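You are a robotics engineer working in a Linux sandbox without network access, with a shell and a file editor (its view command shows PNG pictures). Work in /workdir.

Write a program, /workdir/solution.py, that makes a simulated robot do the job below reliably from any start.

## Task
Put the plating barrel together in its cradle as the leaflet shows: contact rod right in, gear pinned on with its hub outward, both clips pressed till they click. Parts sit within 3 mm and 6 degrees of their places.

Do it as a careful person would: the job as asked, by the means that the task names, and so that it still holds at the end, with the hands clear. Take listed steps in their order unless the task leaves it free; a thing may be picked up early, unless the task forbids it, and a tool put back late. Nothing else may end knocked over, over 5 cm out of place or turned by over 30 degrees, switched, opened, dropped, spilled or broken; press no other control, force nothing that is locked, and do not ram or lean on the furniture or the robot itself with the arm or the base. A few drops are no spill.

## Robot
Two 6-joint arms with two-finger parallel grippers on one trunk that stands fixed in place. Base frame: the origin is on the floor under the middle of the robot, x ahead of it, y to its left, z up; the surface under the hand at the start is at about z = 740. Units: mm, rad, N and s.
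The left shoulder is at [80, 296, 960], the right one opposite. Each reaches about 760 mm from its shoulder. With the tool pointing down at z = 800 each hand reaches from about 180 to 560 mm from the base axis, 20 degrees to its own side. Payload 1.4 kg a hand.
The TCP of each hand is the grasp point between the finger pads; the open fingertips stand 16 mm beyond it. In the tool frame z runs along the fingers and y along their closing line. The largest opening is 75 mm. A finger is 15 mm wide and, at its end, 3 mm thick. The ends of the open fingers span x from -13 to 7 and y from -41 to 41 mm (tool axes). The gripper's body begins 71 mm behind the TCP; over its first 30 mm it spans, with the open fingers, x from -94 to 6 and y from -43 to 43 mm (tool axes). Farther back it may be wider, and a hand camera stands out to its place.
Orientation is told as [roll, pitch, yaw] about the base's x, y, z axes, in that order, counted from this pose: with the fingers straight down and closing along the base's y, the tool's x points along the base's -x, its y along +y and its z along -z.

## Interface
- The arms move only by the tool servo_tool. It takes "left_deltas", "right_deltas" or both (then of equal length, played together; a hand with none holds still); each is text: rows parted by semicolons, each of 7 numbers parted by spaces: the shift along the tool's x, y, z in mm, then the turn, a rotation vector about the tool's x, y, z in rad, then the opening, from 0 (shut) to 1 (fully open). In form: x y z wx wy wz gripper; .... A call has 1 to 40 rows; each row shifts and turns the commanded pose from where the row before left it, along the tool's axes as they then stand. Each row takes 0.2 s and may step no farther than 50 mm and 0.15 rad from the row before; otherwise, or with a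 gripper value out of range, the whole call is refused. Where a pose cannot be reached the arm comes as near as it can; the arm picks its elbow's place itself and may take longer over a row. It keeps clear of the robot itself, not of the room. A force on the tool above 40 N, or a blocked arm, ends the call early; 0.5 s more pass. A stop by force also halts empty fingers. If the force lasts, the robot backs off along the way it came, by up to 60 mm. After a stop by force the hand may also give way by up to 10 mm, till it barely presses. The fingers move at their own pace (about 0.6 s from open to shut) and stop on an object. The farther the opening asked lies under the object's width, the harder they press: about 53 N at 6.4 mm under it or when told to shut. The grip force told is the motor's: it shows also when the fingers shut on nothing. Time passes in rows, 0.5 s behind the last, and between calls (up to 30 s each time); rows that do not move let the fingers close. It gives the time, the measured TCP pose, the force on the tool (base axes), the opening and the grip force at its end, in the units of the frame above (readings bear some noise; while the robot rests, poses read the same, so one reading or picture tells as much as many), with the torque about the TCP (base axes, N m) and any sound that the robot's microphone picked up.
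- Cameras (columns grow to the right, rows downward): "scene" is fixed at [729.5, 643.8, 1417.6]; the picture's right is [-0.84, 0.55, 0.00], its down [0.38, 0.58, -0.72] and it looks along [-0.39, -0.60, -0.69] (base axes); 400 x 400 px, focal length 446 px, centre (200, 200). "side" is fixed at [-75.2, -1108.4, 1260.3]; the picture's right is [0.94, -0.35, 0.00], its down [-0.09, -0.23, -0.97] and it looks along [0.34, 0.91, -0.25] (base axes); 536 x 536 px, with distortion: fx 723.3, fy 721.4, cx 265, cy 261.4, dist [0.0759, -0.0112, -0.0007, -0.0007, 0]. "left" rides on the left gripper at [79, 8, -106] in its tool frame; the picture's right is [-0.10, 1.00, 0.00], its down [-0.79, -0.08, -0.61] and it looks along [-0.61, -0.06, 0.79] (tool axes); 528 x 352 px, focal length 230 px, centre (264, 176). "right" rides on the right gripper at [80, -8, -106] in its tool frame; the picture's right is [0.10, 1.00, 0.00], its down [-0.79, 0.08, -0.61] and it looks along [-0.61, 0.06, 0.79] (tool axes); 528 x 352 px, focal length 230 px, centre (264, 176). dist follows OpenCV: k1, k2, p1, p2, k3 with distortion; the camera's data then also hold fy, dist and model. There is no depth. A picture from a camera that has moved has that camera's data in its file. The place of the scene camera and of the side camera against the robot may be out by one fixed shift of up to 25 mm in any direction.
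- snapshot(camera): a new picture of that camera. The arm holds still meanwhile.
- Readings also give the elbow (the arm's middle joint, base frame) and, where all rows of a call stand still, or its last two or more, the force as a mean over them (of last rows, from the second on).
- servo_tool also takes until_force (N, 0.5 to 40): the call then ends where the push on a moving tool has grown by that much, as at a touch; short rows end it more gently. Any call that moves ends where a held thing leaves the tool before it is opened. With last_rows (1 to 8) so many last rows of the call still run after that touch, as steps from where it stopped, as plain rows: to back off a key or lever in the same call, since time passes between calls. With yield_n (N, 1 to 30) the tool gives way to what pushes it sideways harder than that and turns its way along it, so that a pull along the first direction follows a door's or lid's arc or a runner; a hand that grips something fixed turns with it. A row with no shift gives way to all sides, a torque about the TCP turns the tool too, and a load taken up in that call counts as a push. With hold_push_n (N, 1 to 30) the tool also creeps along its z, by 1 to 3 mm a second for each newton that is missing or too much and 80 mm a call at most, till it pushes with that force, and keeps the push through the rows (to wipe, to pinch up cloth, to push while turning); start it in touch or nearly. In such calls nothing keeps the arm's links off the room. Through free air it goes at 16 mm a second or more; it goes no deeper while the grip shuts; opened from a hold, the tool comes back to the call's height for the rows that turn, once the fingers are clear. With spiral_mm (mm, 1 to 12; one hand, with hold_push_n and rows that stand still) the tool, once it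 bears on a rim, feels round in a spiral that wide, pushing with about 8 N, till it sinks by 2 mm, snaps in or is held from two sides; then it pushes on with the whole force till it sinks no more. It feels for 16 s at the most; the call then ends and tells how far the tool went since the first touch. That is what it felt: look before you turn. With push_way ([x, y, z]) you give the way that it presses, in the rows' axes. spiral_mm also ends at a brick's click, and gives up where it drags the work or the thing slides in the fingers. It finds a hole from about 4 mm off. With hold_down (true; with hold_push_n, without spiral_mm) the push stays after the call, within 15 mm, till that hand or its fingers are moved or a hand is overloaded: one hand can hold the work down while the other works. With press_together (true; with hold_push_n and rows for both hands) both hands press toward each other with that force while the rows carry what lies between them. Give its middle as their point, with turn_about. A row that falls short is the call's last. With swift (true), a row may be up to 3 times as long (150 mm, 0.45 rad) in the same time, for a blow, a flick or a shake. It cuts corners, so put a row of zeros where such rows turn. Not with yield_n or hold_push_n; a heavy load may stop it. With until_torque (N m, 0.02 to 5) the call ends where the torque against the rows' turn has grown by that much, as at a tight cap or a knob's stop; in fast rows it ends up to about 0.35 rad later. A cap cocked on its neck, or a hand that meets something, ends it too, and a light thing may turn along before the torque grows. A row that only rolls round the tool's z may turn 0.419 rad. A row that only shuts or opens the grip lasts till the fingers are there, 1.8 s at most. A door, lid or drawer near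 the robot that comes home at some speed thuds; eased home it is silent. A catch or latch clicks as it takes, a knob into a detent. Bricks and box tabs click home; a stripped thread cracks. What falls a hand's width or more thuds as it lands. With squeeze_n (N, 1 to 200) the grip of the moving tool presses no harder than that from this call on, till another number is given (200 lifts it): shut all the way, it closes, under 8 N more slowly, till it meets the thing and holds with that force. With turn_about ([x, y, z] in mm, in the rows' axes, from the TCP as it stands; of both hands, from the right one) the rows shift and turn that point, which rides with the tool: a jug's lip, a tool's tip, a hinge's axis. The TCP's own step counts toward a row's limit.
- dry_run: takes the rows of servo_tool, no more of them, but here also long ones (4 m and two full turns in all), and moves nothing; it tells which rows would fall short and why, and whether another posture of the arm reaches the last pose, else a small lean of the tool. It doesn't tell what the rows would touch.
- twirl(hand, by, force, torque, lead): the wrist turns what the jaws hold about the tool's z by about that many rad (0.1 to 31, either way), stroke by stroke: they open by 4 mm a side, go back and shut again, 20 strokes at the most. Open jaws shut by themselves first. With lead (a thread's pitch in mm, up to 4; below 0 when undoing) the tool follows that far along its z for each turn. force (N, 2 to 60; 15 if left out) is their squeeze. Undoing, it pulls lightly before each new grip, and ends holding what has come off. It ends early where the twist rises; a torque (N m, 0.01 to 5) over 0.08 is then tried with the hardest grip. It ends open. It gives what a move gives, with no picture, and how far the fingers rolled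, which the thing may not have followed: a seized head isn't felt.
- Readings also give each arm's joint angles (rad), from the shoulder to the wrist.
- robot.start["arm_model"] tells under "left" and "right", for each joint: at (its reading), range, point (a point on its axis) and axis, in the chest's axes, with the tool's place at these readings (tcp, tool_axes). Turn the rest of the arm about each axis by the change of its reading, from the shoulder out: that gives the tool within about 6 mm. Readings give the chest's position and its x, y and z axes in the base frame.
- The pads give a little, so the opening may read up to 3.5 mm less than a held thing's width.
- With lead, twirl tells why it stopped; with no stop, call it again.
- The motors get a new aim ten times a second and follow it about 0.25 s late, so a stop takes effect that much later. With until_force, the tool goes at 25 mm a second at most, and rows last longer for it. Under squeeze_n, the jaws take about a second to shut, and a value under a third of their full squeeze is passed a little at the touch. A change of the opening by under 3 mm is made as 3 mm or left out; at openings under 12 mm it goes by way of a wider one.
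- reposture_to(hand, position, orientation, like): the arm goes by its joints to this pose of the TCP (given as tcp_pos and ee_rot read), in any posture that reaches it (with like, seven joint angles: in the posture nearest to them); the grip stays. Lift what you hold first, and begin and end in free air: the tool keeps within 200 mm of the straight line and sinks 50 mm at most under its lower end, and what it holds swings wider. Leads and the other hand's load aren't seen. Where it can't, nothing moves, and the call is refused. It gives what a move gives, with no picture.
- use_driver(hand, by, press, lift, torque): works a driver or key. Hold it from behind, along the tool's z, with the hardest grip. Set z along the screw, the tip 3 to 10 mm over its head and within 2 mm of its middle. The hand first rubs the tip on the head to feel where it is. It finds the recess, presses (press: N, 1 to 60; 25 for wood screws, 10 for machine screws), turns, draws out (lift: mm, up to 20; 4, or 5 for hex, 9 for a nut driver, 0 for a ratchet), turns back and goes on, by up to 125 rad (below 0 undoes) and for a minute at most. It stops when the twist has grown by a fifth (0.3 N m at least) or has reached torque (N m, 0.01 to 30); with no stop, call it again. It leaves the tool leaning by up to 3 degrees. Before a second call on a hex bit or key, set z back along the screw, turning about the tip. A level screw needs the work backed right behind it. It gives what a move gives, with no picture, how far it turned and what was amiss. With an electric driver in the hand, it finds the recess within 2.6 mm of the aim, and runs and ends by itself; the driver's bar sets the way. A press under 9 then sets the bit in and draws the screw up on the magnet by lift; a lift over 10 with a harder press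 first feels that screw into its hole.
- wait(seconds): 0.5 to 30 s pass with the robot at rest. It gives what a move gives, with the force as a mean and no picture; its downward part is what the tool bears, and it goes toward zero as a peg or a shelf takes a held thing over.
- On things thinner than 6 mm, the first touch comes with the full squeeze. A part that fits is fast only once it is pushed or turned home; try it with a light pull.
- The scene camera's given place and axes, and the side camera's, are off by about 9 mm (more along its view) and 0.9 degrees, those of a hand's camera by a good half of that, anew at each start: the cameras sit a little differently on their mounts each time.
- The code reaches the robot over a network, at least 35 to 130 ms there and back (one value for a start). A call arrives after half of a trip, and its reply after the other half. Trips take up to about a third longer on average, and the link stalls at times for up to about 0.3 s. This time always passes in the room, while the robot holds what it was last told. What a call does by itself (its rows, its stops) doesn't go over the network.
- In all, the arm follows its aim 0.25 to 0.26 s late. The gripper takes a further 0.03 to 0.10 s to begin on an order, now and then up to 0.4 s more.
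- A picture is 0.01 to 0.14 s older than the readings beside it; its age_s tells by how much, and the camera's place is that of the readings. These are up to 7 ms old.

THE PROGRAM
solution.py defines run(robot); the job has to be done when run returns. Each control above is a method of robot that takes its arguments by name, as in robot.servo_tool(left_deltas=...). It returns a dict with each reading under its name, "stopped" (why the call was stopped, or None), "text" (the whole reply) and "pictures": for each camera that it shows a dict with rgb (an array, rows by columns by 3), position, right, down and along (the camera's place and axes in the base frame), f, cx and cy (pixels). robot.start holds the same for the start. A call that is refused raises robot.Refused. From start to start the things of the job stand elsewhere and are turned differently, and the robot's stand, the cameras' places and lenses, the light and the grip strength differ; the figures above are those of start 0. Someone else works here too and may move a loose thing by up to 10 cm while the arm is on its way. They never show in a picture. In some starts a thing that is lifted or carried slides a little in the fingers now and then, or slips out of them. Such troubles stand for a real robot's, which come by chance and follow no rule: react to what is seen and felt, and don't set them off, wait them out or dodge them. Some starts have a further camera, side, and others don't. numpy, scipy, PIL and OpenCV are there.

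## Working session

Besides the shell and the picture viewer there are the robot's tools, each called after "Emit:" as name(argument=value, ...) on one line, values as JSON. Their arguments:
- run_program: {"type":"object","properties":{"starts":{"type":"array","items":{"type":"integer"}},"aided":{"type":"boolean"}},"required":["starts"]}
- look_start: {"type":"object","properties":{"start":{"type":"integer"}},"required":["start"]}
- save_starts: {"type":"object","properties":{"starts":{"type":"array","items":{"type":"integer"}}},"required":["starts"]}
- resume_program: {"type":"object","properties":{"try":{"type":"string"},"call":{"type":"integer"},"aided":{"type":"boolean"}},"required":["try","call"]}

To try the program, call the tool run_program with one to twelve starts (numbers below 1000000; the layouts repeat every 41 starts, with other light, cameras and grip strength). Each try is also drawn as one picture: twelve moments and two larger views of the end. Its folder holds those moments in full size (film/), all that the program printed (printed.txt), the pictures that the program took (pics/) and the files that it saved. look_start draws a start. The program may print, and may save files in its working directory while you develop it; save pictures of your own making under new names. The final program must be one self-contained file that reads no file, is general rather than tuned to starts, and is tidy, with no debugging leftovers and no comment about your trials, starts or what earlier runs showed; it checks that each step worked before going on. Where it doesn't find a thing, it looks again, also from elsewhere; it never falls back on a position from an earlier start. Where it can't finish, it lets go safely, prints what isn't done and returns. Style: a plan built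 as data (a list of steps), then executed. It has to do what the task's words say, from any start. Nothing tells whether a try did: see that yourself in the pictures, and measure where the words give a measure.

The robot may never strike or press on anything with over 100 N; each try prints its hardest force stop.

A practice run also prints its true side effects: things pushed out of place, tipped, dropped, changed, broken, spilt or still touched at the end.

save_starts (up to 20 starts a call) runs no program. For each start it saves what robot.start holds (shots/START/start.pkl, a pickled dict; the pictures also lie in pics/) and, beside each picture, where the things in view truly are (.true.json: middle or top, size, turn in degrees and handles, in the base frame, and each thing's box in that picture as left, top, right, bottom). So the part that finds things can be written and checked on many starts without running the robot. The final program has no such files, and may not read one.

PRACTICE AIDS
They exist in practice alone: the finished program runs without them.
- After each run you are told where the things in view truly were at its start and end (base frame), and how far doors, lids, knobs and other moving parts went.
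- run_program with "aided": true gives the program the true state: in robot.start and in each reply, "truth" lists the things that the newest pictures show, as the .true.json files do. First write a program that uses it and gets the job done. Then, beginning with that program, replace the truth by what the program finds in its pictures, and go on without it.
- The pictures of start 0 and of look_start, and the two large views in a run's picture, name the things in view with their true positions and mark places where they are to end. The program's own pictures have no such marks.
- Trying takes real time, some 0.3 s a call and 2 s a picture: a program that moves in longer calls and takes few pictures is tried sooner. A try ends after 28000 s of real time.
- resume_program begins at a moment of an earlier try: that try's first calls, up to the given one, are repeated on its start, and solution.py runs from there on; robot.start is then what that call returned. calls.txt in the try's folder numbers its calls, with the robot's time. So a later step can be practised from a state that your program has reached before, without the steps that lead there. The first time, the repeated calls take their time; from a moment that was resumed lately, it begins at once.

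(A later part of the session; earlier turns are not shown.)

```bash
cd /workdir && wc -l src/*.py dev/*.py && cat src/a_geometry.py
```

```text
   173 src/a_geometry.py
   236 src/b_vision.py
   106 src/c_arms.py
   138 src/d_shapes.py
   105 src/d_things.py
   151 src/e_motion.py
   118 src/f_sight.py
   268 src/g_look.py
   110 src/h_plan.py
    44 dev/cal.py
    19 dev/cal_drum.py
    34 dev/cal_drum0.py
    31 dev/cal_grip.py
    80 dev/cal_grip2.py
    80 dev/cal_grip3.py
    15 dev/cu.py
     4 dev/dump.py
    16 dev/env.py
    48 dev/fake.py
    40 dev/kin.py
    69 dev/lab.py
    22 dev/layouts.py
    15 dev/mont.py
    65 dev/pshape.py
    20 dev/rec.py
    21 dev/shapes.py
    13 dev/t1.py
    14 dev/t10.py
    19 dev/t11.py
    14 dev/t12.py
    13 dev/t13.py
     5 dev/t14.py
    35 dev/t15.py
    29 dev/t16.py
    16 dev/t2.py
    18 dev/t3.py
     8 dev/t4.py
     9 dev/t5.py
    21 dev/t6.py
    20 dev/t7.py
    34 dev/t8.py
    10 dev/t9.py
   199 dev/vis.py
    77 dev/x1.py
    48 dev/x2.py
    19 dev/x3.py
  2649 total
import itertools
from dataclasses import dataclass

import cv2
import numpy as np
from scipy.optimize import least_squares
from scipy.spatial import ConvexHull
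from scipy.spatial.transform import Rotation

HANDS = ("left", "right")
DEG = np.pi / 180
EX, EY, EZ = np.eye(3)


# ---------------------------------------------------------------- geometry

def unit(v):
    v = np.asarray(v, float)
    return v / (np.linalg.norm(v, axis=-1, keepdims=True) + 1e-12)


def shift(x, y=None, z=None):
    p = np.asarray(x, float) if y is None else np.stack(np.broadcast_arrays(x, y, z), -1)
    M = np.tile(np.eye(4), p.shape[:-1] + (1, 1))
    M[..., :3, 3] = p
    return M


def spin(axis, angle):
    """The turn about axis 0, 1 or 2; like most helpers here it also takes whole arrays."""
    M = np.tile(np.eye(4), np.shape(angle) + (1, 1))
    i, j = (axis + 1) % 3, (axis + 2) % 3
    M[..., i, i] = M[..., j, j] = np.cos(angle)
    M[..., j, i] = np.sin(angle)
    M[..., i, j] = -M[..., j, i]
    return M


def frame(axes, origin):
    M = shift(origin)
    M[..., :3, :3] = Rotation.from_matrix(axes).as_matrix()
    return M


def twist(x):
    x = np.asarray(x, float)
    M = shift(x[..., :3])
    M[..., :3, :3] = Rotation.from_rotvec(x[..., 3:]).as_matrix()
    return M


def untwist(M):
    return np.concatenate([M[..., :3, 3], Rotation.from_matrix(M[..., :3, :3]).as_rotvec()], -1)


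def inv(M):
    out = np.zeros_like(M)
    out[..., :3, :3] = np.swapaxes(M[..., :3, :3], -1, -2)
    out[..., :3, 3:] = -out[..., :3, :3] @ M[..., :3, 3:]
    out[..., 3, 3] = 1
    return out


def put(M, points):
    return np.asarray(points, float) @ np.swapaxes(M[..., :3, :3], -1, -2) + (
        M[..., None, :3, 3] if M.ndim > 2 else M[:3, 3])


def gap(A, B):
    """Distance and angle between two poses."""
    chord = np.linalg.norm(A[..., :3, :3] - B[..., :3, :3], axis=(-1, -2))
    return np.linalg.norm(A[..., :3, 3] - B[..., :3, 3], axis=-1), 2 * np.arcsin(np.minimum(1, chord / np.sqrt(8)))


def between(A, B, steps):
    return A @ twist(np.outer(np.arange(1, steps + 1) / steps, untwist(inv(A) @ B)))


def combos(*values):
    return [np.ravel(g) for g in np.meshgrid(*values, indexing="ij")]


def circle(centre, axis, radius, n):
    axis = unit(axis)
    u = unit(np.cross(axis, EZ if abs(axis[2]) < 0.9 else EX))
    t = np.arange(n) * 2 * np.pi / n
    return centre + radius * (np.outer(np.cos(t), u) + np.outer(np.sin(t), np.cross(axis, u)))


def corners(x, y, z):
    return np.array(list(itertools.product(x, y, z)), float)


def faces(points):
    planes = ConvexHull(points).equations
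    return planes[np.unique(np.round(planes, 3), axis=0, return_index=True)[1]]


def bound(points):
    """The middle and the radius of a ball around the points."""
    middle = (points.min(0) + points.max(0)) / 2
    return np.r_[middle, np.linalg.norm(points - middle, axis=1).max()]


def sure(*deviations):
    return np.diag(1 / np.array(deviations, float) ** 2)


def turned(information, M):
    """What is known of a pose along outer axes, told along the axes of M."""
    R = np.kron(np.eye(2), M[:3, :3])
    return R.T @ information @ R


def about(point, M):
    """The move M, carried out about a point."""
    return shift(point) @ M @ shift(-np.asarray(point, float))


def spread_out(points, n):
    """n of the points, far from each other."""
    chosen, far = [], np.linalg.norm(points - points.mean(0), axis=1)
    for _ in range(n):
        chosen.append(points[far.argmax()])
        near = np.linalg.norm(points - chosen[-1], axis=1)
        far = near if len(chosen) == 1 else np.minimum(far, near)
    return np.array(chosen)


HERE = np.eye(4)
DOWN = spin(1, np.pi)


# ---------------------------------------------------------------- arm kinematics
# A posture: the shoulder's yaw, three pitches (shoulder, elbow, wrist), the wrist's side swing and its roll.

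LOW = np.array([-2.55, -1.536, -1.536, -3.107, -1.536, -2.06])
HIGH = np.array([2.55, 2.059, 1.483, -0.035, 1.536, 2.06])
LINKS = shift([(0, 0, 0), (20, 0, 0), (0, 0, 264), (245, 0, 60), (0, 0, -74), (0, 0, 0)])
AXES = (2, 1, 1, 1, 0, 2)
FLANGE = DOWN @ shift(44, 0, 166.3)


def chain(base, posture):
    """The frames of the six joints and of the tool."""
    frames = [base]
    for k in range(6):
        frames.append(frames[-1] @ LINKS[k] @ spin(AXES[k], posture[..., k]))
    return frames[1:] + [frames[-1] @ FLANGE]


def solve(base, tool):
    """The posture for a tool pose, and by how many radians it stays inside the joints' ranges."""
    wrist = inv(base) @ tool @ inv(FLANGE)
    x, y, z = np.moveaxis(wrist[..., :3, 3], -1, 0)
    yaw = np.arctan2(y, x)
    R = spin(2, -yaw) @ wrist
    pitch = np.arctan2(R[..., 0, 2], R[..., 2, 2])
    swing = -np.arcsin(np.clip(R[..., 1, 2], -1, 1))
    roll = np.arctan2(R[..., 1, 0], R[..., 1, 1])
    out, up = np.hypot(x, y) - 20 + 74 * np.sin(pitch), z + 74 * np.cos(pitch)
    upper, fore = 264, np.hypot(245, 60)
    cosine = (out ** 2 + up ** 2 - upper ** 2 - fore ** 2) / (2 * upper * fore)
    bend = np.arccos(np.clip(cosine, -1, 1))
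    shoulder = np.arctan2(out, up) - np.arctan2(fore * np.sin(bend), upper + fore * np.cos(bend))
    elbow = bend - np.arctan2(245, 60)
    posture = np.stack([yaw, shoulder, elbow, pitch - shoulder - elbow, swing, roll], -1)
    room = np.minimum(posture - LOW, HIGH - posture).min(-1)
    return posture, np.minimum(room, bend - 0.25)


def read_pose(reply, hand):
    return frame(Rotation.from_euler("xyz", reply[hand + "_ee_rot"]).as_matrix(), reply[hand + "_tcp_pos"]) @ DOWN
```

```bash
cd /workdir && cat src/b_vision.py
```

```text
# ---------------------------------------------------------------- shapes, and fitting them to pictures

class Shape:
    """A thing as convex solids, with points along the edges that a camera can see."""

    def __init__(self, step):
        self.step = step
        self.points, self.tangents, self.weights = np.zeros((0, 3)), np.zeros((0, 3)), np.zeros(0)
        self.hulls, self.solids, self.rounds, self.bounds = [], [], [], np.zeros((0, 4))

    def add(self, points, tangents, weight):
        self.points = np.vstack([self.points, points])
        self.tangents = np.vstack([self.tangents, unit(tangents)])
        self.weights = np.r_[self.weights, np.full(len(points), weight)]

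    def path(self, points, weight=1.0, shut=False):
        points = np.array(points, float)
        for a, b in zip(points, np.roll(points, -1, 0) if shut else points[1:]):
            length = np.linalg.norm(b - a)
            n = max(1, round((length - 2) / self.step))
            along = 0.5 + ((np.arange(n) + 0.5) / n - 0.5) * max(0, 1 - 2 / length)
            self.add(a + np.outer(along, b - a), np.tile(b - a, (n, 1)), weight)

    def ring(self, centre, axis, radius, weight=1.0):
        points = circle(np.array(centre, float), axis, radius, max(8, round(6.3 * radius / self.step)))
        self.add(points, np.cross(axis, points - centre), weight)

    def solid(self, points):
        points = np.array(points, float)
        self.hulls.append(points)
        self.solids.append(faces(points))
        self.bounds = np.vstack([self.bounds, bound(points)])

    def prism(self, near, far, weight=1.0):
        self.solid(np.vstack([near, far]))
        if weight:
            self.path(near, weight, True)
            self.path(far, weight, True)
            for edge in zip(near, far):
                self.path(edge, weight)

    def box(self, x, y, z, weight=1.0):
        base = [(x[0], y[0]), (x[1], y[0]), (x[1], y[1]), (x[0], y[1])]
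        self.prism([(*p, z[0]) for p in base], [(*p, z[1]) for p in base], weight)

    def round(self, a, b, radii, rims=(1, 1), weight=1.0):
        a, b = np.array(a, float), np.array(b, float)
        self.solid(np.vstack([circle(a, b - a, radii[0], 16), circle(b, b - a, radii[1], 16)]))
        for centre, radius, rim in zip((a, b), radii, rims):
            if rim:
                self.ring(centre, b - a, radius, rim)
        if weight:
            self.rounds.append((a, b, radii, weight))

    def edges(self, eye):
        """The sharp edges, and the outlines of the round solids as seen from there."""
        points, tangents, weights = [self.points], [self.tangents], [self.weights]
        for a, b, (ra, rb), weight in self.rounds:
            axis = unit(b - a)
            toward = eye - a - axis * ((eye - a) @ axis)
            lean = min(0.99, (ra + rb) / 2 / (np.linalg.norm(toward) + 1e-9))
            n = max(2, round(np.linalg.norm(b - a) / self.step))
            for sign in (1, -1):
                out = lean * unit(toward) + sign * np.sqrt(1 - lean ** 2) * np.cross(axis, unit(toward))
                side = b + rb * out - a - ra * out
                points.append(a + ra * out + np.outer((np.arange(n) + 0.5) / n, side))
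                tangents.append(np.tile(unit(side), (n, 1)))
                weights.append(np.full(n, weight))
        return np.vstack(points), np.vstack(tangents), np.concatenate(weights)

    def hides(self, eye, points, grow=-0.15):
        hidden = np.zeros(len(points), bool)
        if not (len(points) and self.solids):
            return hidden
        target = bound(points)
        line, middles = target[:3] - eye, self.bounds[:, :3] - eye
        along = np.clip(middles @ line / (line @ line), 0, 1)
        near = np.linalg.norm(middles - np.outer(along, line), axis=1) < self.bounds[:, 3] + target[3] + 2 * abs(grow)
        for planes in itertools.compress(self.solids, near):
            slope = (points - eye) @ planes[:, :3].T
            at = (grow - planes[:, :3] @ eye - planes[:, 3]) / np.where(np.abs(slope) < 1e-9, 1e-9, slope)
            hidden |= np.where(slope < 0, at, 0).max(1) < np.where(slope >= 0, at, 1).min(1).clip(max=1)
        return hidden


class Lens:
    """What a hand camera would see. A view takes a shape into the camera's frame."""

    def __init__(self, data):
        self.focal = data["f"]
        self.centre = np.array([data["cx"], data["cy"]]) - 0.5
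        self.size = np.array(data["rgb"].shape[1::-1])

    def project(self, points):
        return points[..., :2] / np.maximum(points[..., 2:], 1) * self.focal + self.centre

    def rays(self, pixels):
        return np.c_[(pixels - self.centre) / self.focal, np.ones(len(pixels))]

    def open_to(self, points, covers):
        """Which points lie in the picture, clear of the covers: (shape, view, growth) each."""
        pixels = self.project(points)
        seen = (points[:, 2] > 15) & (pixels > 2).all(1) & (pixels < self.size - 3).all(1)
        for shape, view, grow in covers:
            back = inv(view)
            seen[seen] = ~shape.hides(back[:3, 3], put(back, points[seen]), grow)
        return seen

    def outline(self, shape, view, covers=()):
        """The edge points in sight, with their pixels, their normals in the picture and their weights."""
        points, tangents, weights = shape.edges(inv(view)[:3, 3])
        seen = self.open_to(put(view, points), [(shape, view, -0.15), *covers])
        points, pixels = points[seen], self.project(put(view, points[seen]))
        run = self.project(put(view, points + tangents[seen])) - pixels
        spacing = np.minimum(1, np.linalg.norm(run, axis=1) * shape.step / 3)
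        return points, pixels, unit(run[:, ::-1] * [-1, 1]), weights[seen] * spacing

    def slopes(self, view, points, normals):
        """How far edge points move along their normals as the shape shifts and turns in its own frame."""
        at = put(view, points)
        push = (self.focal / at[:, 2:] * np.c_[normals, -(normals * at[:, :2]).sum(1) / at[:, 2]]) @ view[:3, :3]
        return np.c_[push, np.cross(points, push)]


TINTS = {"red": lambda warm, sun: (warm > 0.3) & (warm > 1.6 * sun + 0.45),
         "yellow": lambda warm, sun: (sun > 0.3) & (sun > 1.3 * warm + 0.15),
         "green": lambda warm, sun: (warm < -0.18) & (sun > -0.07),
         "blue": lambda warm, sun: (warm < -0.1) & (sun < -0.1) & (warm + sun < -0.33),
         "cream": lambda warm, sun: (np.abs(warm) < 0.075) & (np.abs(sun - 0.02) < 0.09) & (sun > warm - 0.065)}


class Picture(Lens):
    GAMMA = 2.4

    def __init__(self, data):
        super().__init__(data)
        self.rgb = data["rgb"].astype(np.float32)
        self.linear = cv2.GaussianBlur((self.rgb / 255 + 0.05) ** self.GAMMA, (0, 0), 0.6)
        red, green, blue = np.log(cv2.GaussianBlur(self.rgb, (0, 0), 0.7) + 8).transpose(2, 0, 1)
        self.chroma = np.dstack([red - green, green - blue])
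        self.maps = {}

    def tinted(self, tint, cast):
        """Where the picture has this tint; cast is the chroma that this camera gives the drum's cream."""
        if tint not in self.maps:
            warm, sun = (self.chroma - cast).transpose(2, 0, 1)
            self.maps[tint] = TINTS[tint](warm, sun)
        return self.maps[tint]

    def at(self, image, pixels):
        column, row = np.moveaxis(np.clip(np.round(pixels).astype(int), 0, self.size - 1), -1, 0)
        return image[row, column]

    def edge_maps(self, spread):
        """For eight directions: how much of such an edge lies near each pixel."""
        if spread not in self.maps:
            smooth = cv2.GaussianBlur(self.rgb, (0, 0), 0.85)
            gain = 0.25 / np.sqrt(20 + smooth.mean(2, keepdims=True))
            gx, gy = cv2.Sobel(smooth, -1, 1, 0) * gain, cv2.Sobel(smooth, -1, 0, 1) * gain
            xx, xy, yy = (gx * gx).sum(2), (gx * gy).sum(2), (gy * gy).sum(2)
            disc = cv2.getStructuringElement(cv2.MORPH_ELLIPSE, (2 * int(spread) + 1,) * 2)
            maps = []
            for angle in np.arange(8) * np.pi / 8:
                c, s = float(np.cos(angle)), float(np.sin(angle))
                power = c * c * xx + 2 * c * s * xy + s * s * yy
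                edge = (power / (xx + yy + 1e-6)) ** 6 * power / (power + 3)
                maps.append(cv2.GaussianBlur(cv2.dilate(edge, disc), (0, 0), 0.6 * spread))
            self.maps[spread] = np.array(maps)
        return self.maps[spread]

    def agreement(self, pixels, normals, weights, spread):
        """How well each of many placings of an outline lies on the picture's edges."""
        direction = np.round(np.arctan2(normals[:, 1], normals[:, 0]) * 8 / np.pi).astype(int) % 8
        at = np.round(pixels).astype(int)
        inside = ((at >= 0) & (at < self.size)).all(-1)
        found = self.edge_maps(spread)[direction, at[..., 1] * inside, at[..., 0] * inside]
        return np.where(inside, found, 0.1) @ weights / weights.sum()

    def crossings(self, pixels, normals, reach):
        """The steps in colour along each normal: where they lie and how clear they are."""
        along = np.arange(-reach - 1, reach + 1.01, 0.5)
        lines = pixels[:, None] + along[:, None] * normals[:, None]
        beside = (normals[:, ::-1] * [1, -1])[:, None]
        light = sum(cv2.remap(self.linear, (lines + k * beside).astype(np.float32), None, cv2.INTER_LINEAR,
                              borderMode=cv2.BORDER_REPLICATE) for k in (-1, 0, 1)) / 3
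        step = np.linalg.norm(light[:, 2:] - light[:, :-2], axis=2)
        a, b, c = step[:, :-2], step[:, 1:-1], step[:, 2:]
        peak = (b > a) & (b >= c)
        shown = 255 * light ** (1 / self.GAMMA)
        height = peak * 0.6 * np.linalg.norm(shown[:, 4:] - shown[:, :-4], axis=2) / np.sqrt(8 + shown[:, 2:-2].mean(2))
        clear = height ** 2 / (height ** 2 + 1) * np.minimum(1, height / (0.5 * height.max(1, keepdims=True) + 1e-9))
        return along[2:-2] + 0.25 * peak * (a - c) / np.minimum(a - 2 * b + c, -1e-9), clear

    def search(self, shape, view, moves, covers=(), spread=1.5, keep=3):
        """The views that suit best among those made by these moves in the camera's frame."""
        points, _, normals, weights = self.outline(shape, view, covers)
        if len(points) < 6:
            return []
        few = slice(None, None, 1 + len(points) // 160)
        points = put(view, points[few]).astype(np.float32)
        marks = np.concatenate([self.agreement(self.project(put(some, points)), normals[few], weights[few], spread)
                                for some in np.array_split(moves, 1 + len(moves) // 2000)])
        middles = self.project(put(moves, points.mean(0)[None])[:, 0])
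        found = []
        for _ in range(keep):
            best = marks.argmax()
            found.append(moves[best] @ view)
            marks[np.abs(middles - middles[best]).max(1) < 2 * spread] = -1
        return found


class Fit:
    """A shape's view, fitted to the edges in a picture (or in a list of pictures that share it)."""

    def __init__(self, shape, pictures, covers, guess, expected, prior, blurs):
        self.pose, self.information, self.quality, self.amount = guess, np.zeros((6, 6)), 0.0, 0.0
        pictures = pictures if isinstance(pictures, list) else [pictures]
        for blur in blurs:
            points, pixels, normals, weights = pictures[0].outline(shape, self.pose, covers)
            if len(points) < 6:
                self.quality = 0.0
                return
            found = [picture.crossings(pixels, normals, max(2.5, np.ceil(2 * blur))) for picture in pictures]
            places, clear = map(np.concatenate, zip(*found))
            slopes = np.tile(pictures[0].slopes(self.pose, points, normals), (len(pictures), 1))
            weights = np.tile(weights, len(pictures))
            off, move, rows = untwist(inv(expected) @ self.pose), np.zeros(6), np.arange(len(weights))
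            for _ in range(3):
                match = clear / (1 + ((places - (slopes @ move)[:, None]) / blur) ** 2) ** 2
                best = match.argmax(1)
                trust = weights * match[rows, best] / (0.25 + blur ** 2 / 2)
                self.information = slopes.T @ (slopes * trust[:, None])
                move = np.linalg.solve(self.information + prior, slopes.T @ (trust * places[rows, best]) - prior @ off)
            self.pose = self.pose @ twist(move)
            self.amount = weights.sum()
            self.quality = weights @ match[rows, best] / self.amount
```

```bash
cd /workdir && cat src/c_arms.py src/d_shapes.py src/d_things.py
```

```text
# ---------------------------------------------------------------- the arms' bodies and their errors

def finger_points():
    """Points on one finger (y counts outward from its pad), each with the room it is given."""
    rows = []
    for z, back, thick, room in ((18, -8, 2.4, 0), (12, -13, 3.3, 0), (5, -19, 4.4, 0.5), (-3, -27, 5.5, 1),
                                 (-12, -35, 6.7, 1.5), (-22, -43, 11, 2.5), (-32, -53, 15.5, 3.5),
                                 (-44, -66, 21, 5), (-56, -84, 25, 6)):
        xs = np.linspace(6, back, 2 + int((6 - back) / (10 + 2 * room)))
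        rows += [(x + 1.4, y, z - 1.8, room) for x in xs for y in (room, thick)]
    return np.array(rows)


FINGER = finger_points()
PALM = np.array([(x, y, -82, 27) for x in (-76, -44, -12) for y in (-28, 0, 28)]
                + [(x, y, z, 7) for x in (-94, 6) for y in (-43, 0, 43) for z in (-68, -100)]
                + [(-44, 0, z, 42) for z in (-115, -140, -170)]
                + [(79, 0, -108, 28), (52, 0, -116, 18), (22, 0, -122, 18)], float)
LIMBS = {1: [(0, 0, z, 55) for z in (110, 160, 210, 264)],
         2: [(x, 0, 60, 48) for x in (0, 50, 100, 150, 200, 245)],
         3: [(0, 0, -30, 48), (50, 0, -74, 44)]}


def hand_balls(width):
    return np.vstack([PALM] + [FINGER * [1, s, 1, 1] + [0, s * width / 2, 0, 0] for s in (1, -1)])


def gravity_loads(base, posture):
    """About how far the arm's own weight bends each joint, or takes up its play, from -1 to 1."""
    frames = chain(base, posture)
    torques = np.zeros(np.shape(posture))
    for link, middle, weight in ((1, (0, 0, 150), 12), (2, (130, 0, 50), 10), (3, (20, 0, -60), 7), (5, (0, 0, -60), 8)):
        at = frames[link][..., :3, :3] @ np.array(middle, float) + frames[link][..., :3, 3]
        for k in range(1, link + 1):
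            moment = np.cross(at - frames[k][..., :3, 3], [0, 0, -weight])
            torques[..., k] += (moment * frames[k][..., :3, AXES[k]]).sum(-1) / 1000
    return np.tanh(torques / [1, 20, 12, 0.3, 0.2, 1])


class Arm:
    """One arm: what it reads, what it was told, and where that truly puts its tool."""

    DOUBT = np.array([5, 3, 3, 0.005, 0.012, 0.003] + [0.04] * 6 + [1e-5, 0.02, 0.02, 0.005, 0.006, 1e-5])

    def __init__(self, hand, start):
        self.hand = hand
        self.side = 1 if hand == "left" else -1
        axis = np.add(start["chest position"], start["arm_model"][hand]["point"][0])
        self.base = shift(axis[0], axis[1], start["chest position"][2])
        self.errors = np.zeros(18)
        self.mount = nominal_mount(self.side)
        self.cast = np.array([0.03, 0.15])
        self.trim = np.zeros(6)
        self.opening = 75.0
        self.thing = self.held = None
        self.read(start)
        self.told = self.posture
        self.park = np.array([0.45 * self.side, -0.35, -0.1, -0.95, 0, 0])

    def read(self, reply):
        self.posture = solve(self.base, read_pose(reply, self.hand))[0]
        self.width = reply[self.hand + "_gripper_width"]
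        self.force = np.array(reply.get(self.hand + "_mean force", reply[self.hand + "_force"]))

    @property
    def load(self):
        """Balls that fill what the hand holds, in the tool's frame."""
        if self.thing:
            return np.c_[put(self.held, self.thing.kind.balls[:, :3]), self.thing.kind.balls[:, 3]]

    def frames(self, posture, errors=None):
        """The true frames; the errors are those of the stand, of the joints' zeros and of the joints' give."""
        e = self.errors if errors is None else errors
        return chain(self.base @ twist(e[:6]), posture + e[6:12] + e[12:] * gravity_loads(self.base, posture))

    def tool(self):
        return self.frames(self.posture)[-1]

    def reach(self, tool):
        """The readings at which the tool truly has this pose, and their room to the joints' ends."""
        e = self.errors
        true, room = solve(self.base @ twist(e[:6]), tool)
        posture = true - e[6:12]
        posture = posture - e[12:] * gravity_loads(self.base, posture)
        return posture, np.minimum(room, np.minimum(posture - LOW, HIGH - posture).min(-1))

    def balls(self, posture, width, load=None):
        """Balls that fill the arm, the hand and its load: middles and radii."""
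        frames = self.frames(posture)
        groups = [(frames[k], np.array(rows, float)) for k, rows in LIMBS.items()]
        groups.append((frames[-1], np.vstack([hand_balls(width)] + ([] if load is None else [load]))))
        return (np.concatenate([put(M, rows[:, :3]) for M, rows in groups], -2),
                np.concatenate([rows[:, 3] for _, rows in groups]))


def clearance(middles, radii, obstacles, enough=60.0):
    """The least distance of each set of balls from obstacles: (shape, pose, growth) each."""
    points, radii = middles.reshape(-1, 3), np.broadcast_to(radii, middles.shape[:-1]).ravel()
    least = np.full(len(points), enough)
    for shape, pose, grow in obstacles:
        ball = bound(np.vstack(shape.hulls))
        near = np.flatnonzero(np.linalg.norm(points - put(pose, ball[:3]), axis=1) - radii < ball[3] + enough)
        local = put(inv(pose), points[near]).T
        distance = np.min([(planes[:, :3] @ local + planes[:, 3:]).max(0) for planes in shape.solids], 0)
        least[near] = np.minimum(least[near], distance - radii[near] - grow)
    return least.reshape(middles.shape[:-1]).min(-1)
# ---------------------------------------------------------------- the shapes of the hand and of the parts

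def gripper_shape(side, width):
    """The fingers' edges as the hand's own camera sees them, and the solids that block its sight."""
    shape = Shape(2.5)

    def on(finger, points):
        points = np.array(points, float) * [1, finger, 1] + [0, finger * width / 2, 0]
        return put(twist([1.4, 0, -1.8, 0.0073, -0.0037, 0]), points) * [1, side, 1]

    for finger in (-1, 1):
        shape.path(on(finger, [(5.1, 2.4, 15.8), (6, 6.7, -12), (6.2, 20.1, -44.5)]))
        shape.path(on(finger, [(0, 0.4, 18), (-7.9, 0.6, 18.4), (-19.3, 0.4, 4.9), (-50.2, 2.4, -29.7)]))
        waist = list(corners((6, -34.5), (0.3, 6.7), (-12,)))
        shape.solid(on(finger, waist + list(corners((6, -8), (0, 2.4), (18,)))))
        shape.solid(on(finger, waist + [(6, 25, -53), (-60, 2, -40)] + list(corners((6, -80), (3, 24), (-61,)))))
    shape.solid(on(1, corners((6.4, -45), (-36, 25), (-61.5, -74))))
    shape.solid(corners((0.7, -87), (-45, 45), (-70, -100)))
    for finger, line in ((-1, [(3.7, 26.2, -53.3), (6.1, 24, -60.2)]), (-1, [(3, 24.3, -60.8), (-40, 24.3, -60.7)]),
                         (1, [(4.5, 23.3, -52), (4.1, 23.5, -67)]), (1, [(-3.3, 24.6, -68.1), (-38.7, 24.6, -68.2)]),
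                         (1, [(6.3, -30, -63.1), (6.5, -11, -63.3)]), (1, [(2.4, -36.1, -63.7), (1.8, -35.7, -70.4)])):
        shape.path(on(finger, line))
    shape.path(on(1, [(-1.7, -20.3 - width / 2, -69.1), (-1.5, 0.7 - width / 2, -69.4)]))
    return shape


def nominal_mount(side):
    right, along = np.array([-0.0973 * side, 0.9953, 0]), np.array([-0.609, -0.0595 * side, 0.791])
    return frame(np.c_[right, np.cross(along, right), along], (79.5, 7.7 * side, -106.4))


def drum_shape():
    """Origin on the axis, in the middle of the body; the bush points along y."""
    shape = Shape(4.0)
    section = [(-23.1, -40), (23.1, -40), (46.2, 0), (25, 36.7), (25, 52), (-25, 52), (-25, 36.7), (-46.2, 0)]
    for s in (-1, 1):
        flank = [(21, -40), (23.1, -40), (46.2, 0), (25, 36.7), (21, 36.7)]
        shape.solid([(s * x, y, z) for x, z in flank for y in (-73, 73)])
        shape.solid([(x, s * y, z) for x, z in section if z < 50 for y in (65, 73)])
        shape.box((s * 21, s * 25), (-73, 73), (30, 52), 0)
        shape.box((-25, 25), (s * 65, s * 73), (30, 52), 0)
    shape.box((-23, 23), (-73, 73), (-40, -37), 0)
    ends = [np.array([(x, y, z) for x, z in section]) for y in (-73, 73)]
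    for end in ends:
        shape.path(end, shut=True)
    for k, edge in enumerate(zip(*ends)):
        shape.path(edge, 0.3 if k in (3, 6) else 1)
    shape.path([(-21, -65, 52), (21, -65, 52), (21, 65, 52), (-21, 65, 52)], shut=True)
    shape.step = 2.5
    shape.round((0, 73, 0), (0, 95, 0), (11, 11))
    shape.ring((0, 95, 0), EY, 3.5)
    shape.round((0, -73, 0), (0, -85, 0), (11, 11), (0, 0.5), 0.5)
    shape.box((-6, 6), (-119, -85), (-6, 6))
    shape.ring((0, -111.5, 6), EZ, 2.5)
    shape.box((-48, 48), (-84, 84), (-68, -42), 0)
    for y in (-1, 1):
        shape.box((-30, 30), (y * 74, y * 84), (-45, -26), 0)
        for x in (-1, 1):
            shape.box((x * 24, x * 46), (y * 40, y * 64), (-45, -16), 0)
    return shape


def baffle_shape():
    """Origin in the middle of the hole."""
    shape = Shape(3.0)
    shape.box((-20.2, 20.2), (-1.7, 1.7), (-40.4, 40.4))
    for y in (-1.7, 1.7):
        shape.ring((0, y, 0), EY, 6.45)
    return shape


def rod_shape():
    """Origin where the shaft leaves the head; the head points along y."""
    shape = Shape(3.0)
    shape.round((0, 0, 0), (0, -131, 0), (3, 3), (0.5, 0))
    shape.round((0, -131, 0), (0, -137, 0), (3, 1.2), (0, 1))
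    shape.box((-8.4, 8.4), (0.8, 28.9), (-8.4, 8.4), 1.5)
    return shape


def gear_shape():
    """Origin in the middle of the flat face; the hub points along z."""
    shape = Shape(2.0)
    shape.round((0, 0, 0), (0, 0, 7.9), (28, 28), (0, 0), 0)
    shape.round((0, 0, 8), (0, 0, 18), (13, 13), (0.5, 1))
    for z in (0, 18):
        shape.path([(-6.4, -6.4, z), (6.4, -6.4, z), (6.4, 6.4, z), (-6.4, 6.4, z)], 2, True)
    for z, weight in ((8, 0.5), (0, 0.25)):
        tooth = [(25, -1.9, z), (29, -0.87, z), (29, 0.87, z), (25, 1.9, z)]
        shape.path(put(spin(2, np.arange(28) * np.pi / 14), tooth).reshape(-1, 3), weight, True)
    return shape


def pin_shape():
    """Origin where the shank leaves the head; the head points along z."""
    shape = Shape(1.5)
    shape.round((0, 0, 0), (0, 0, 19), (6.4, 6.4))
    shape.round((0, 0, 0), (0, 0, -19.3), (1.6, 1.6), (0, 0), 0.6)
    shape.round((0, 0, -19.3), (0, 0, -22.3), (1.6, 0.6), (0, 0.5), 0.6)
    return shape


def door_shape():
    """Origin in the middle of the plate's underside."""
    shape = Shape(4.0)
    shape.box((-24.9, 24.9), (-72.3, 72.3), (0.3, 3.8))
    shape.box((-5.6, 5.6), (-14.9, 14.9), (3.8, 19.4), 0.5)
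    shape.box((-20, 20), (-64, 64), (-6, 0.3), 0.3)
    for y in (-56.1, -37, 37, 56.1):
        shape.box((-21.5, 21.5), (y - 1.4, y + 1.4), (3.8, 5.9), 0.5)
    return shape


def clip_shape():
    """Origin in the middle of the bridge's underside."""
    shape = Shape(2.0)
    shape.box((-28.3, 28.3), (-6.9, 6.9), (0, 3.5))
    shape.box((-7.9, 7.9), (-6.8, 6.8), (3.5, 17.4))
    leg = [(28.7, 0), (28.7, -13.4), (27.1, -13.4), (25.3, -9.9), (25.3, 0)]
    for s in (-1, 1):
        shape.prism(*([(s * x, y, z) for x, z in leg] for y in (-6.9, 6.9)))
    return shape


def blocks(*boxes):
    shape = Shape(4.0)
    for box in boxes:
        shape.box(*box, 0)
    return shape


def leaflet_shape():
    """Origin on the table, in the middle of the lower edge; the board leans back along x."""
    shape = Shape(8.0)
    face = [(0, -210, 2), (0, 210, 2), (185, 210, 265), (185, -210, 265)]
    shape.path(face, shut=True)
    shape.solid(face + list(corners((0, 200), (-210, 210), (0,))) + [(200, y, 265) for y in (-210, 210)])
    return shape


# ---------------------------------------------------------------- the parts and the plan

TABLE = 740.0
DRUM, LEAFLET = drum_shape(), leaflet_shape()
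PAD_SPOTS = ((-2, 4), (-1, 8), (2, 11), (-3, 11), (3, 13.5), (-3, 13.5))


class Kind:
    """A kind of part.

    painted: its solids that show the tint. turns: the turns that leave it as it is.
    rests: how it can lie on the table, the usual way first. holder: what it stands in when it rests that way.
    pinches: (point, closing axis, width, way of the fingers, best lean toward the camera's side, cost).
    tip: the point that enters first. heel: (point, opening) where fingertips can push it home.
    """

    def __init__(self, name, shape, tint, painted, turns, rests, pinches, tip, heel, holder=None):
        self.name, self.shape, self.tint, self.turns, self.rests = name, shape, tint, turns, rests
        self.tip, self.heel, self.holder = np.array(tip, float), heel, holder
        draw = np.random.default_rng(0).dirichlet
        inside = [draw([0.6 / len(hull) ** 0.5] * len(hull), 300) @ hull for hull in shape.hulls]
        self.size = np.ptp(np.vstack(shape.hulls), axis=0).max()
        self.middle = (np.vstack(shape.hulls).min(0) + np.vstack(shape.hulls).max(0)) / 2
        self.marks = spread_out(np.vstack([0.85 * inside[k] + 0.15 * shape.hulls[k].mean(0) for k in painted]), 30)
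        self.balls = np.c_[spread_out(np.vstack(shape.hulls + inside), 40), np.full(40, 2.0)]
        grips = []
        for point, closing, width, way, best, cost in pinches:
            for y, lean, (x, z) in itertools.product((closing, -closing), range(-84, 85, 6), PAD_SPOTS):
                grip = frame(np.c_[np.cross(y, way), y, way], point) @ spin(1, -lean * DEG) @ shift(-x, 0, -z)
                grips.append((grip, width, cost + min(abs(lean - best) / 25, 1.5) + z / 10 + abs(x - lean / 12) / 30))
        self.grips, self.widths, self.costs = map(np.array, zip(*grips))
        balls = np.array([hand_balls(width + 1.5) for width in self.widths])
        free = clearance(put(self.grips, balls[..., :3]), balls[..., 3], [(shape, HERE, 0)]) > 0.1
        self.grips, self.widths, self.costs = self.grips[free], self.widths[free], self.costs[free]


def turns_about(axis, n):
    return spin(axis, np.arange(n) * 2 * np.pi / n)


BAFFLE = Kind("baffle", baffle_shape(), "blue", [0], turns_about(2, 2),
              [shift(0, 0, 45.5), shift(0, 0, 2) @ spin(0, 90 * DEG)],
              [((0, 0, 35), EX, 41, -EZ, 12, 0)], (0, 0, -40.4), ((0, 0, 40.4), 0),
              blocks(((-31, 31), (3, 15), (-45.5, -15)), ((-31, 31), (-15, -3), (-45.5, -15))))
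ROD = Kind("contact rod", rod_shape(), "yellow", [0], turns_about(1, 4),
           [shift(0, 0, 15), shift(0, 0, 9) @ spin(0, 3 * DEG)],
           [((0, 17, 0), EX, 18, -EZ, 30, 0)], (0, -137, 0), ((0, 30, 0), 0),
           blocks(((-14, 14), (-112, 38), (-15, -9)), ((-14, 14), (-92, -82), (-9, -3))))
GEAR = Kind("gear", gear_shape(), "yellow", [0, 1], turns_about(2, 4),
            [HERE, shift(0, 0, 18) @ spin(0, np.pi)],
            [((0, 0, 14), turn[:3, 0], 26, -EZ, 40, 0) for turn in turns_about(2, 24)[:12]], (0, 0, 0), ((0, 0, 18), 16))
PIN = Kind("pin", pin_shape(), "green", [0], turns_about(2, 24),
           [shift(0, 0, 6.4) @ spin(1, 90 * DEG)],
           [((0, 0, 11), EY, 13, EX, 33, 0)], (0, 0, -22.3), ((0, 0, 20), 0))
DOOR = Kind("door", door_shape(), "cream", [0], turns_about(2, 2),
            [shift(0, 0, 6), shift(0, 0, 16.5) @ spin(1, 140 * DEG)],
            [((0, 0, 13), EX, 12, -EZ, 12, 0), ((0, 0, 13), EY, 30, -EZ, 12, 0.4)], (0, 0, -6), ((0, 0, 20), 0))
CLIP = Kind("clip", clip_shape(), "red", [0, 1, 2, 3], turns_about(2, 2),
            [shift(0, 0, 13.4), shift(0, 0, 7) @ spin(0, 90 * DEG), shift(0, 0, 17.5) @ spin(0, np.pi)],
            [((0, 0, 11), EX, 16, -EZ, 12, 0), ((0, 0, 11), EY, 14, -EZ, 12, 0.3)], (0, 0, -13.4), ((0, 0, 17.5), 0))
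KINDS = (GEAR, BAFFLE, DOOR, ROD, PIN, CLIP)


@dataclass(eq=False)
class Step:
    """One part to be put in. Seat and way are told in the drum's frame, the distances back from the seat."""

    name: str
    kind: Kind
    seat: np.ndarray
    way: np.ndarray
    entry: float           # where the tip meets the mouth
    let_go: float = 0.0    # where the fingers open
    push: float = 5.0      # how far the command may run ahead of the part at the seat
    clicks: bool = False


PLAN = [
    Step("baffle into its slot", BAFFLE, shift(0, 0, 3), -EZ, entry=89.4, let_go=24),
    Step("contact rod right in", ROD, shift(0, 95, 0), -EY, entry=137, push=7),
    Step("gear onto the shaft, hub outward", GEAR, shift(0, -85, 0) @ spin(0, 90 * DEG), EY, entry=36),
    Step("pin through the shaft", PIN, shift(0, -111.5, 6), -EZ, entry=22.3, push=3),
    Step("door onto the collar", DOOR, shift(0, 0, 52), -EZ, entry=6, push=3),
    Step("clip at the gear's end", CLIP, shift(0, -46.6, 56), -EZ, entry=13.4, push=12, clicks=True),
    Step("clip at the rod's end", CLIP, shift(0, 46.6, 56), -EZ, entry=13.4, push=12, clicks=True),
]


@dataclass(eq=False)
class Thing:
    """One part in the room, as it was last seen."""

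    kind: Kind
    pose: np.ndarray = None
    trust: float = 0.0
    state: str = "loose"   # or "held", or "placed"
    sight: object = None
    moved: bool = False
    detours: int = 0

    @property
    def middle(self):
        return put(self.pose, self.kind.middle)
```

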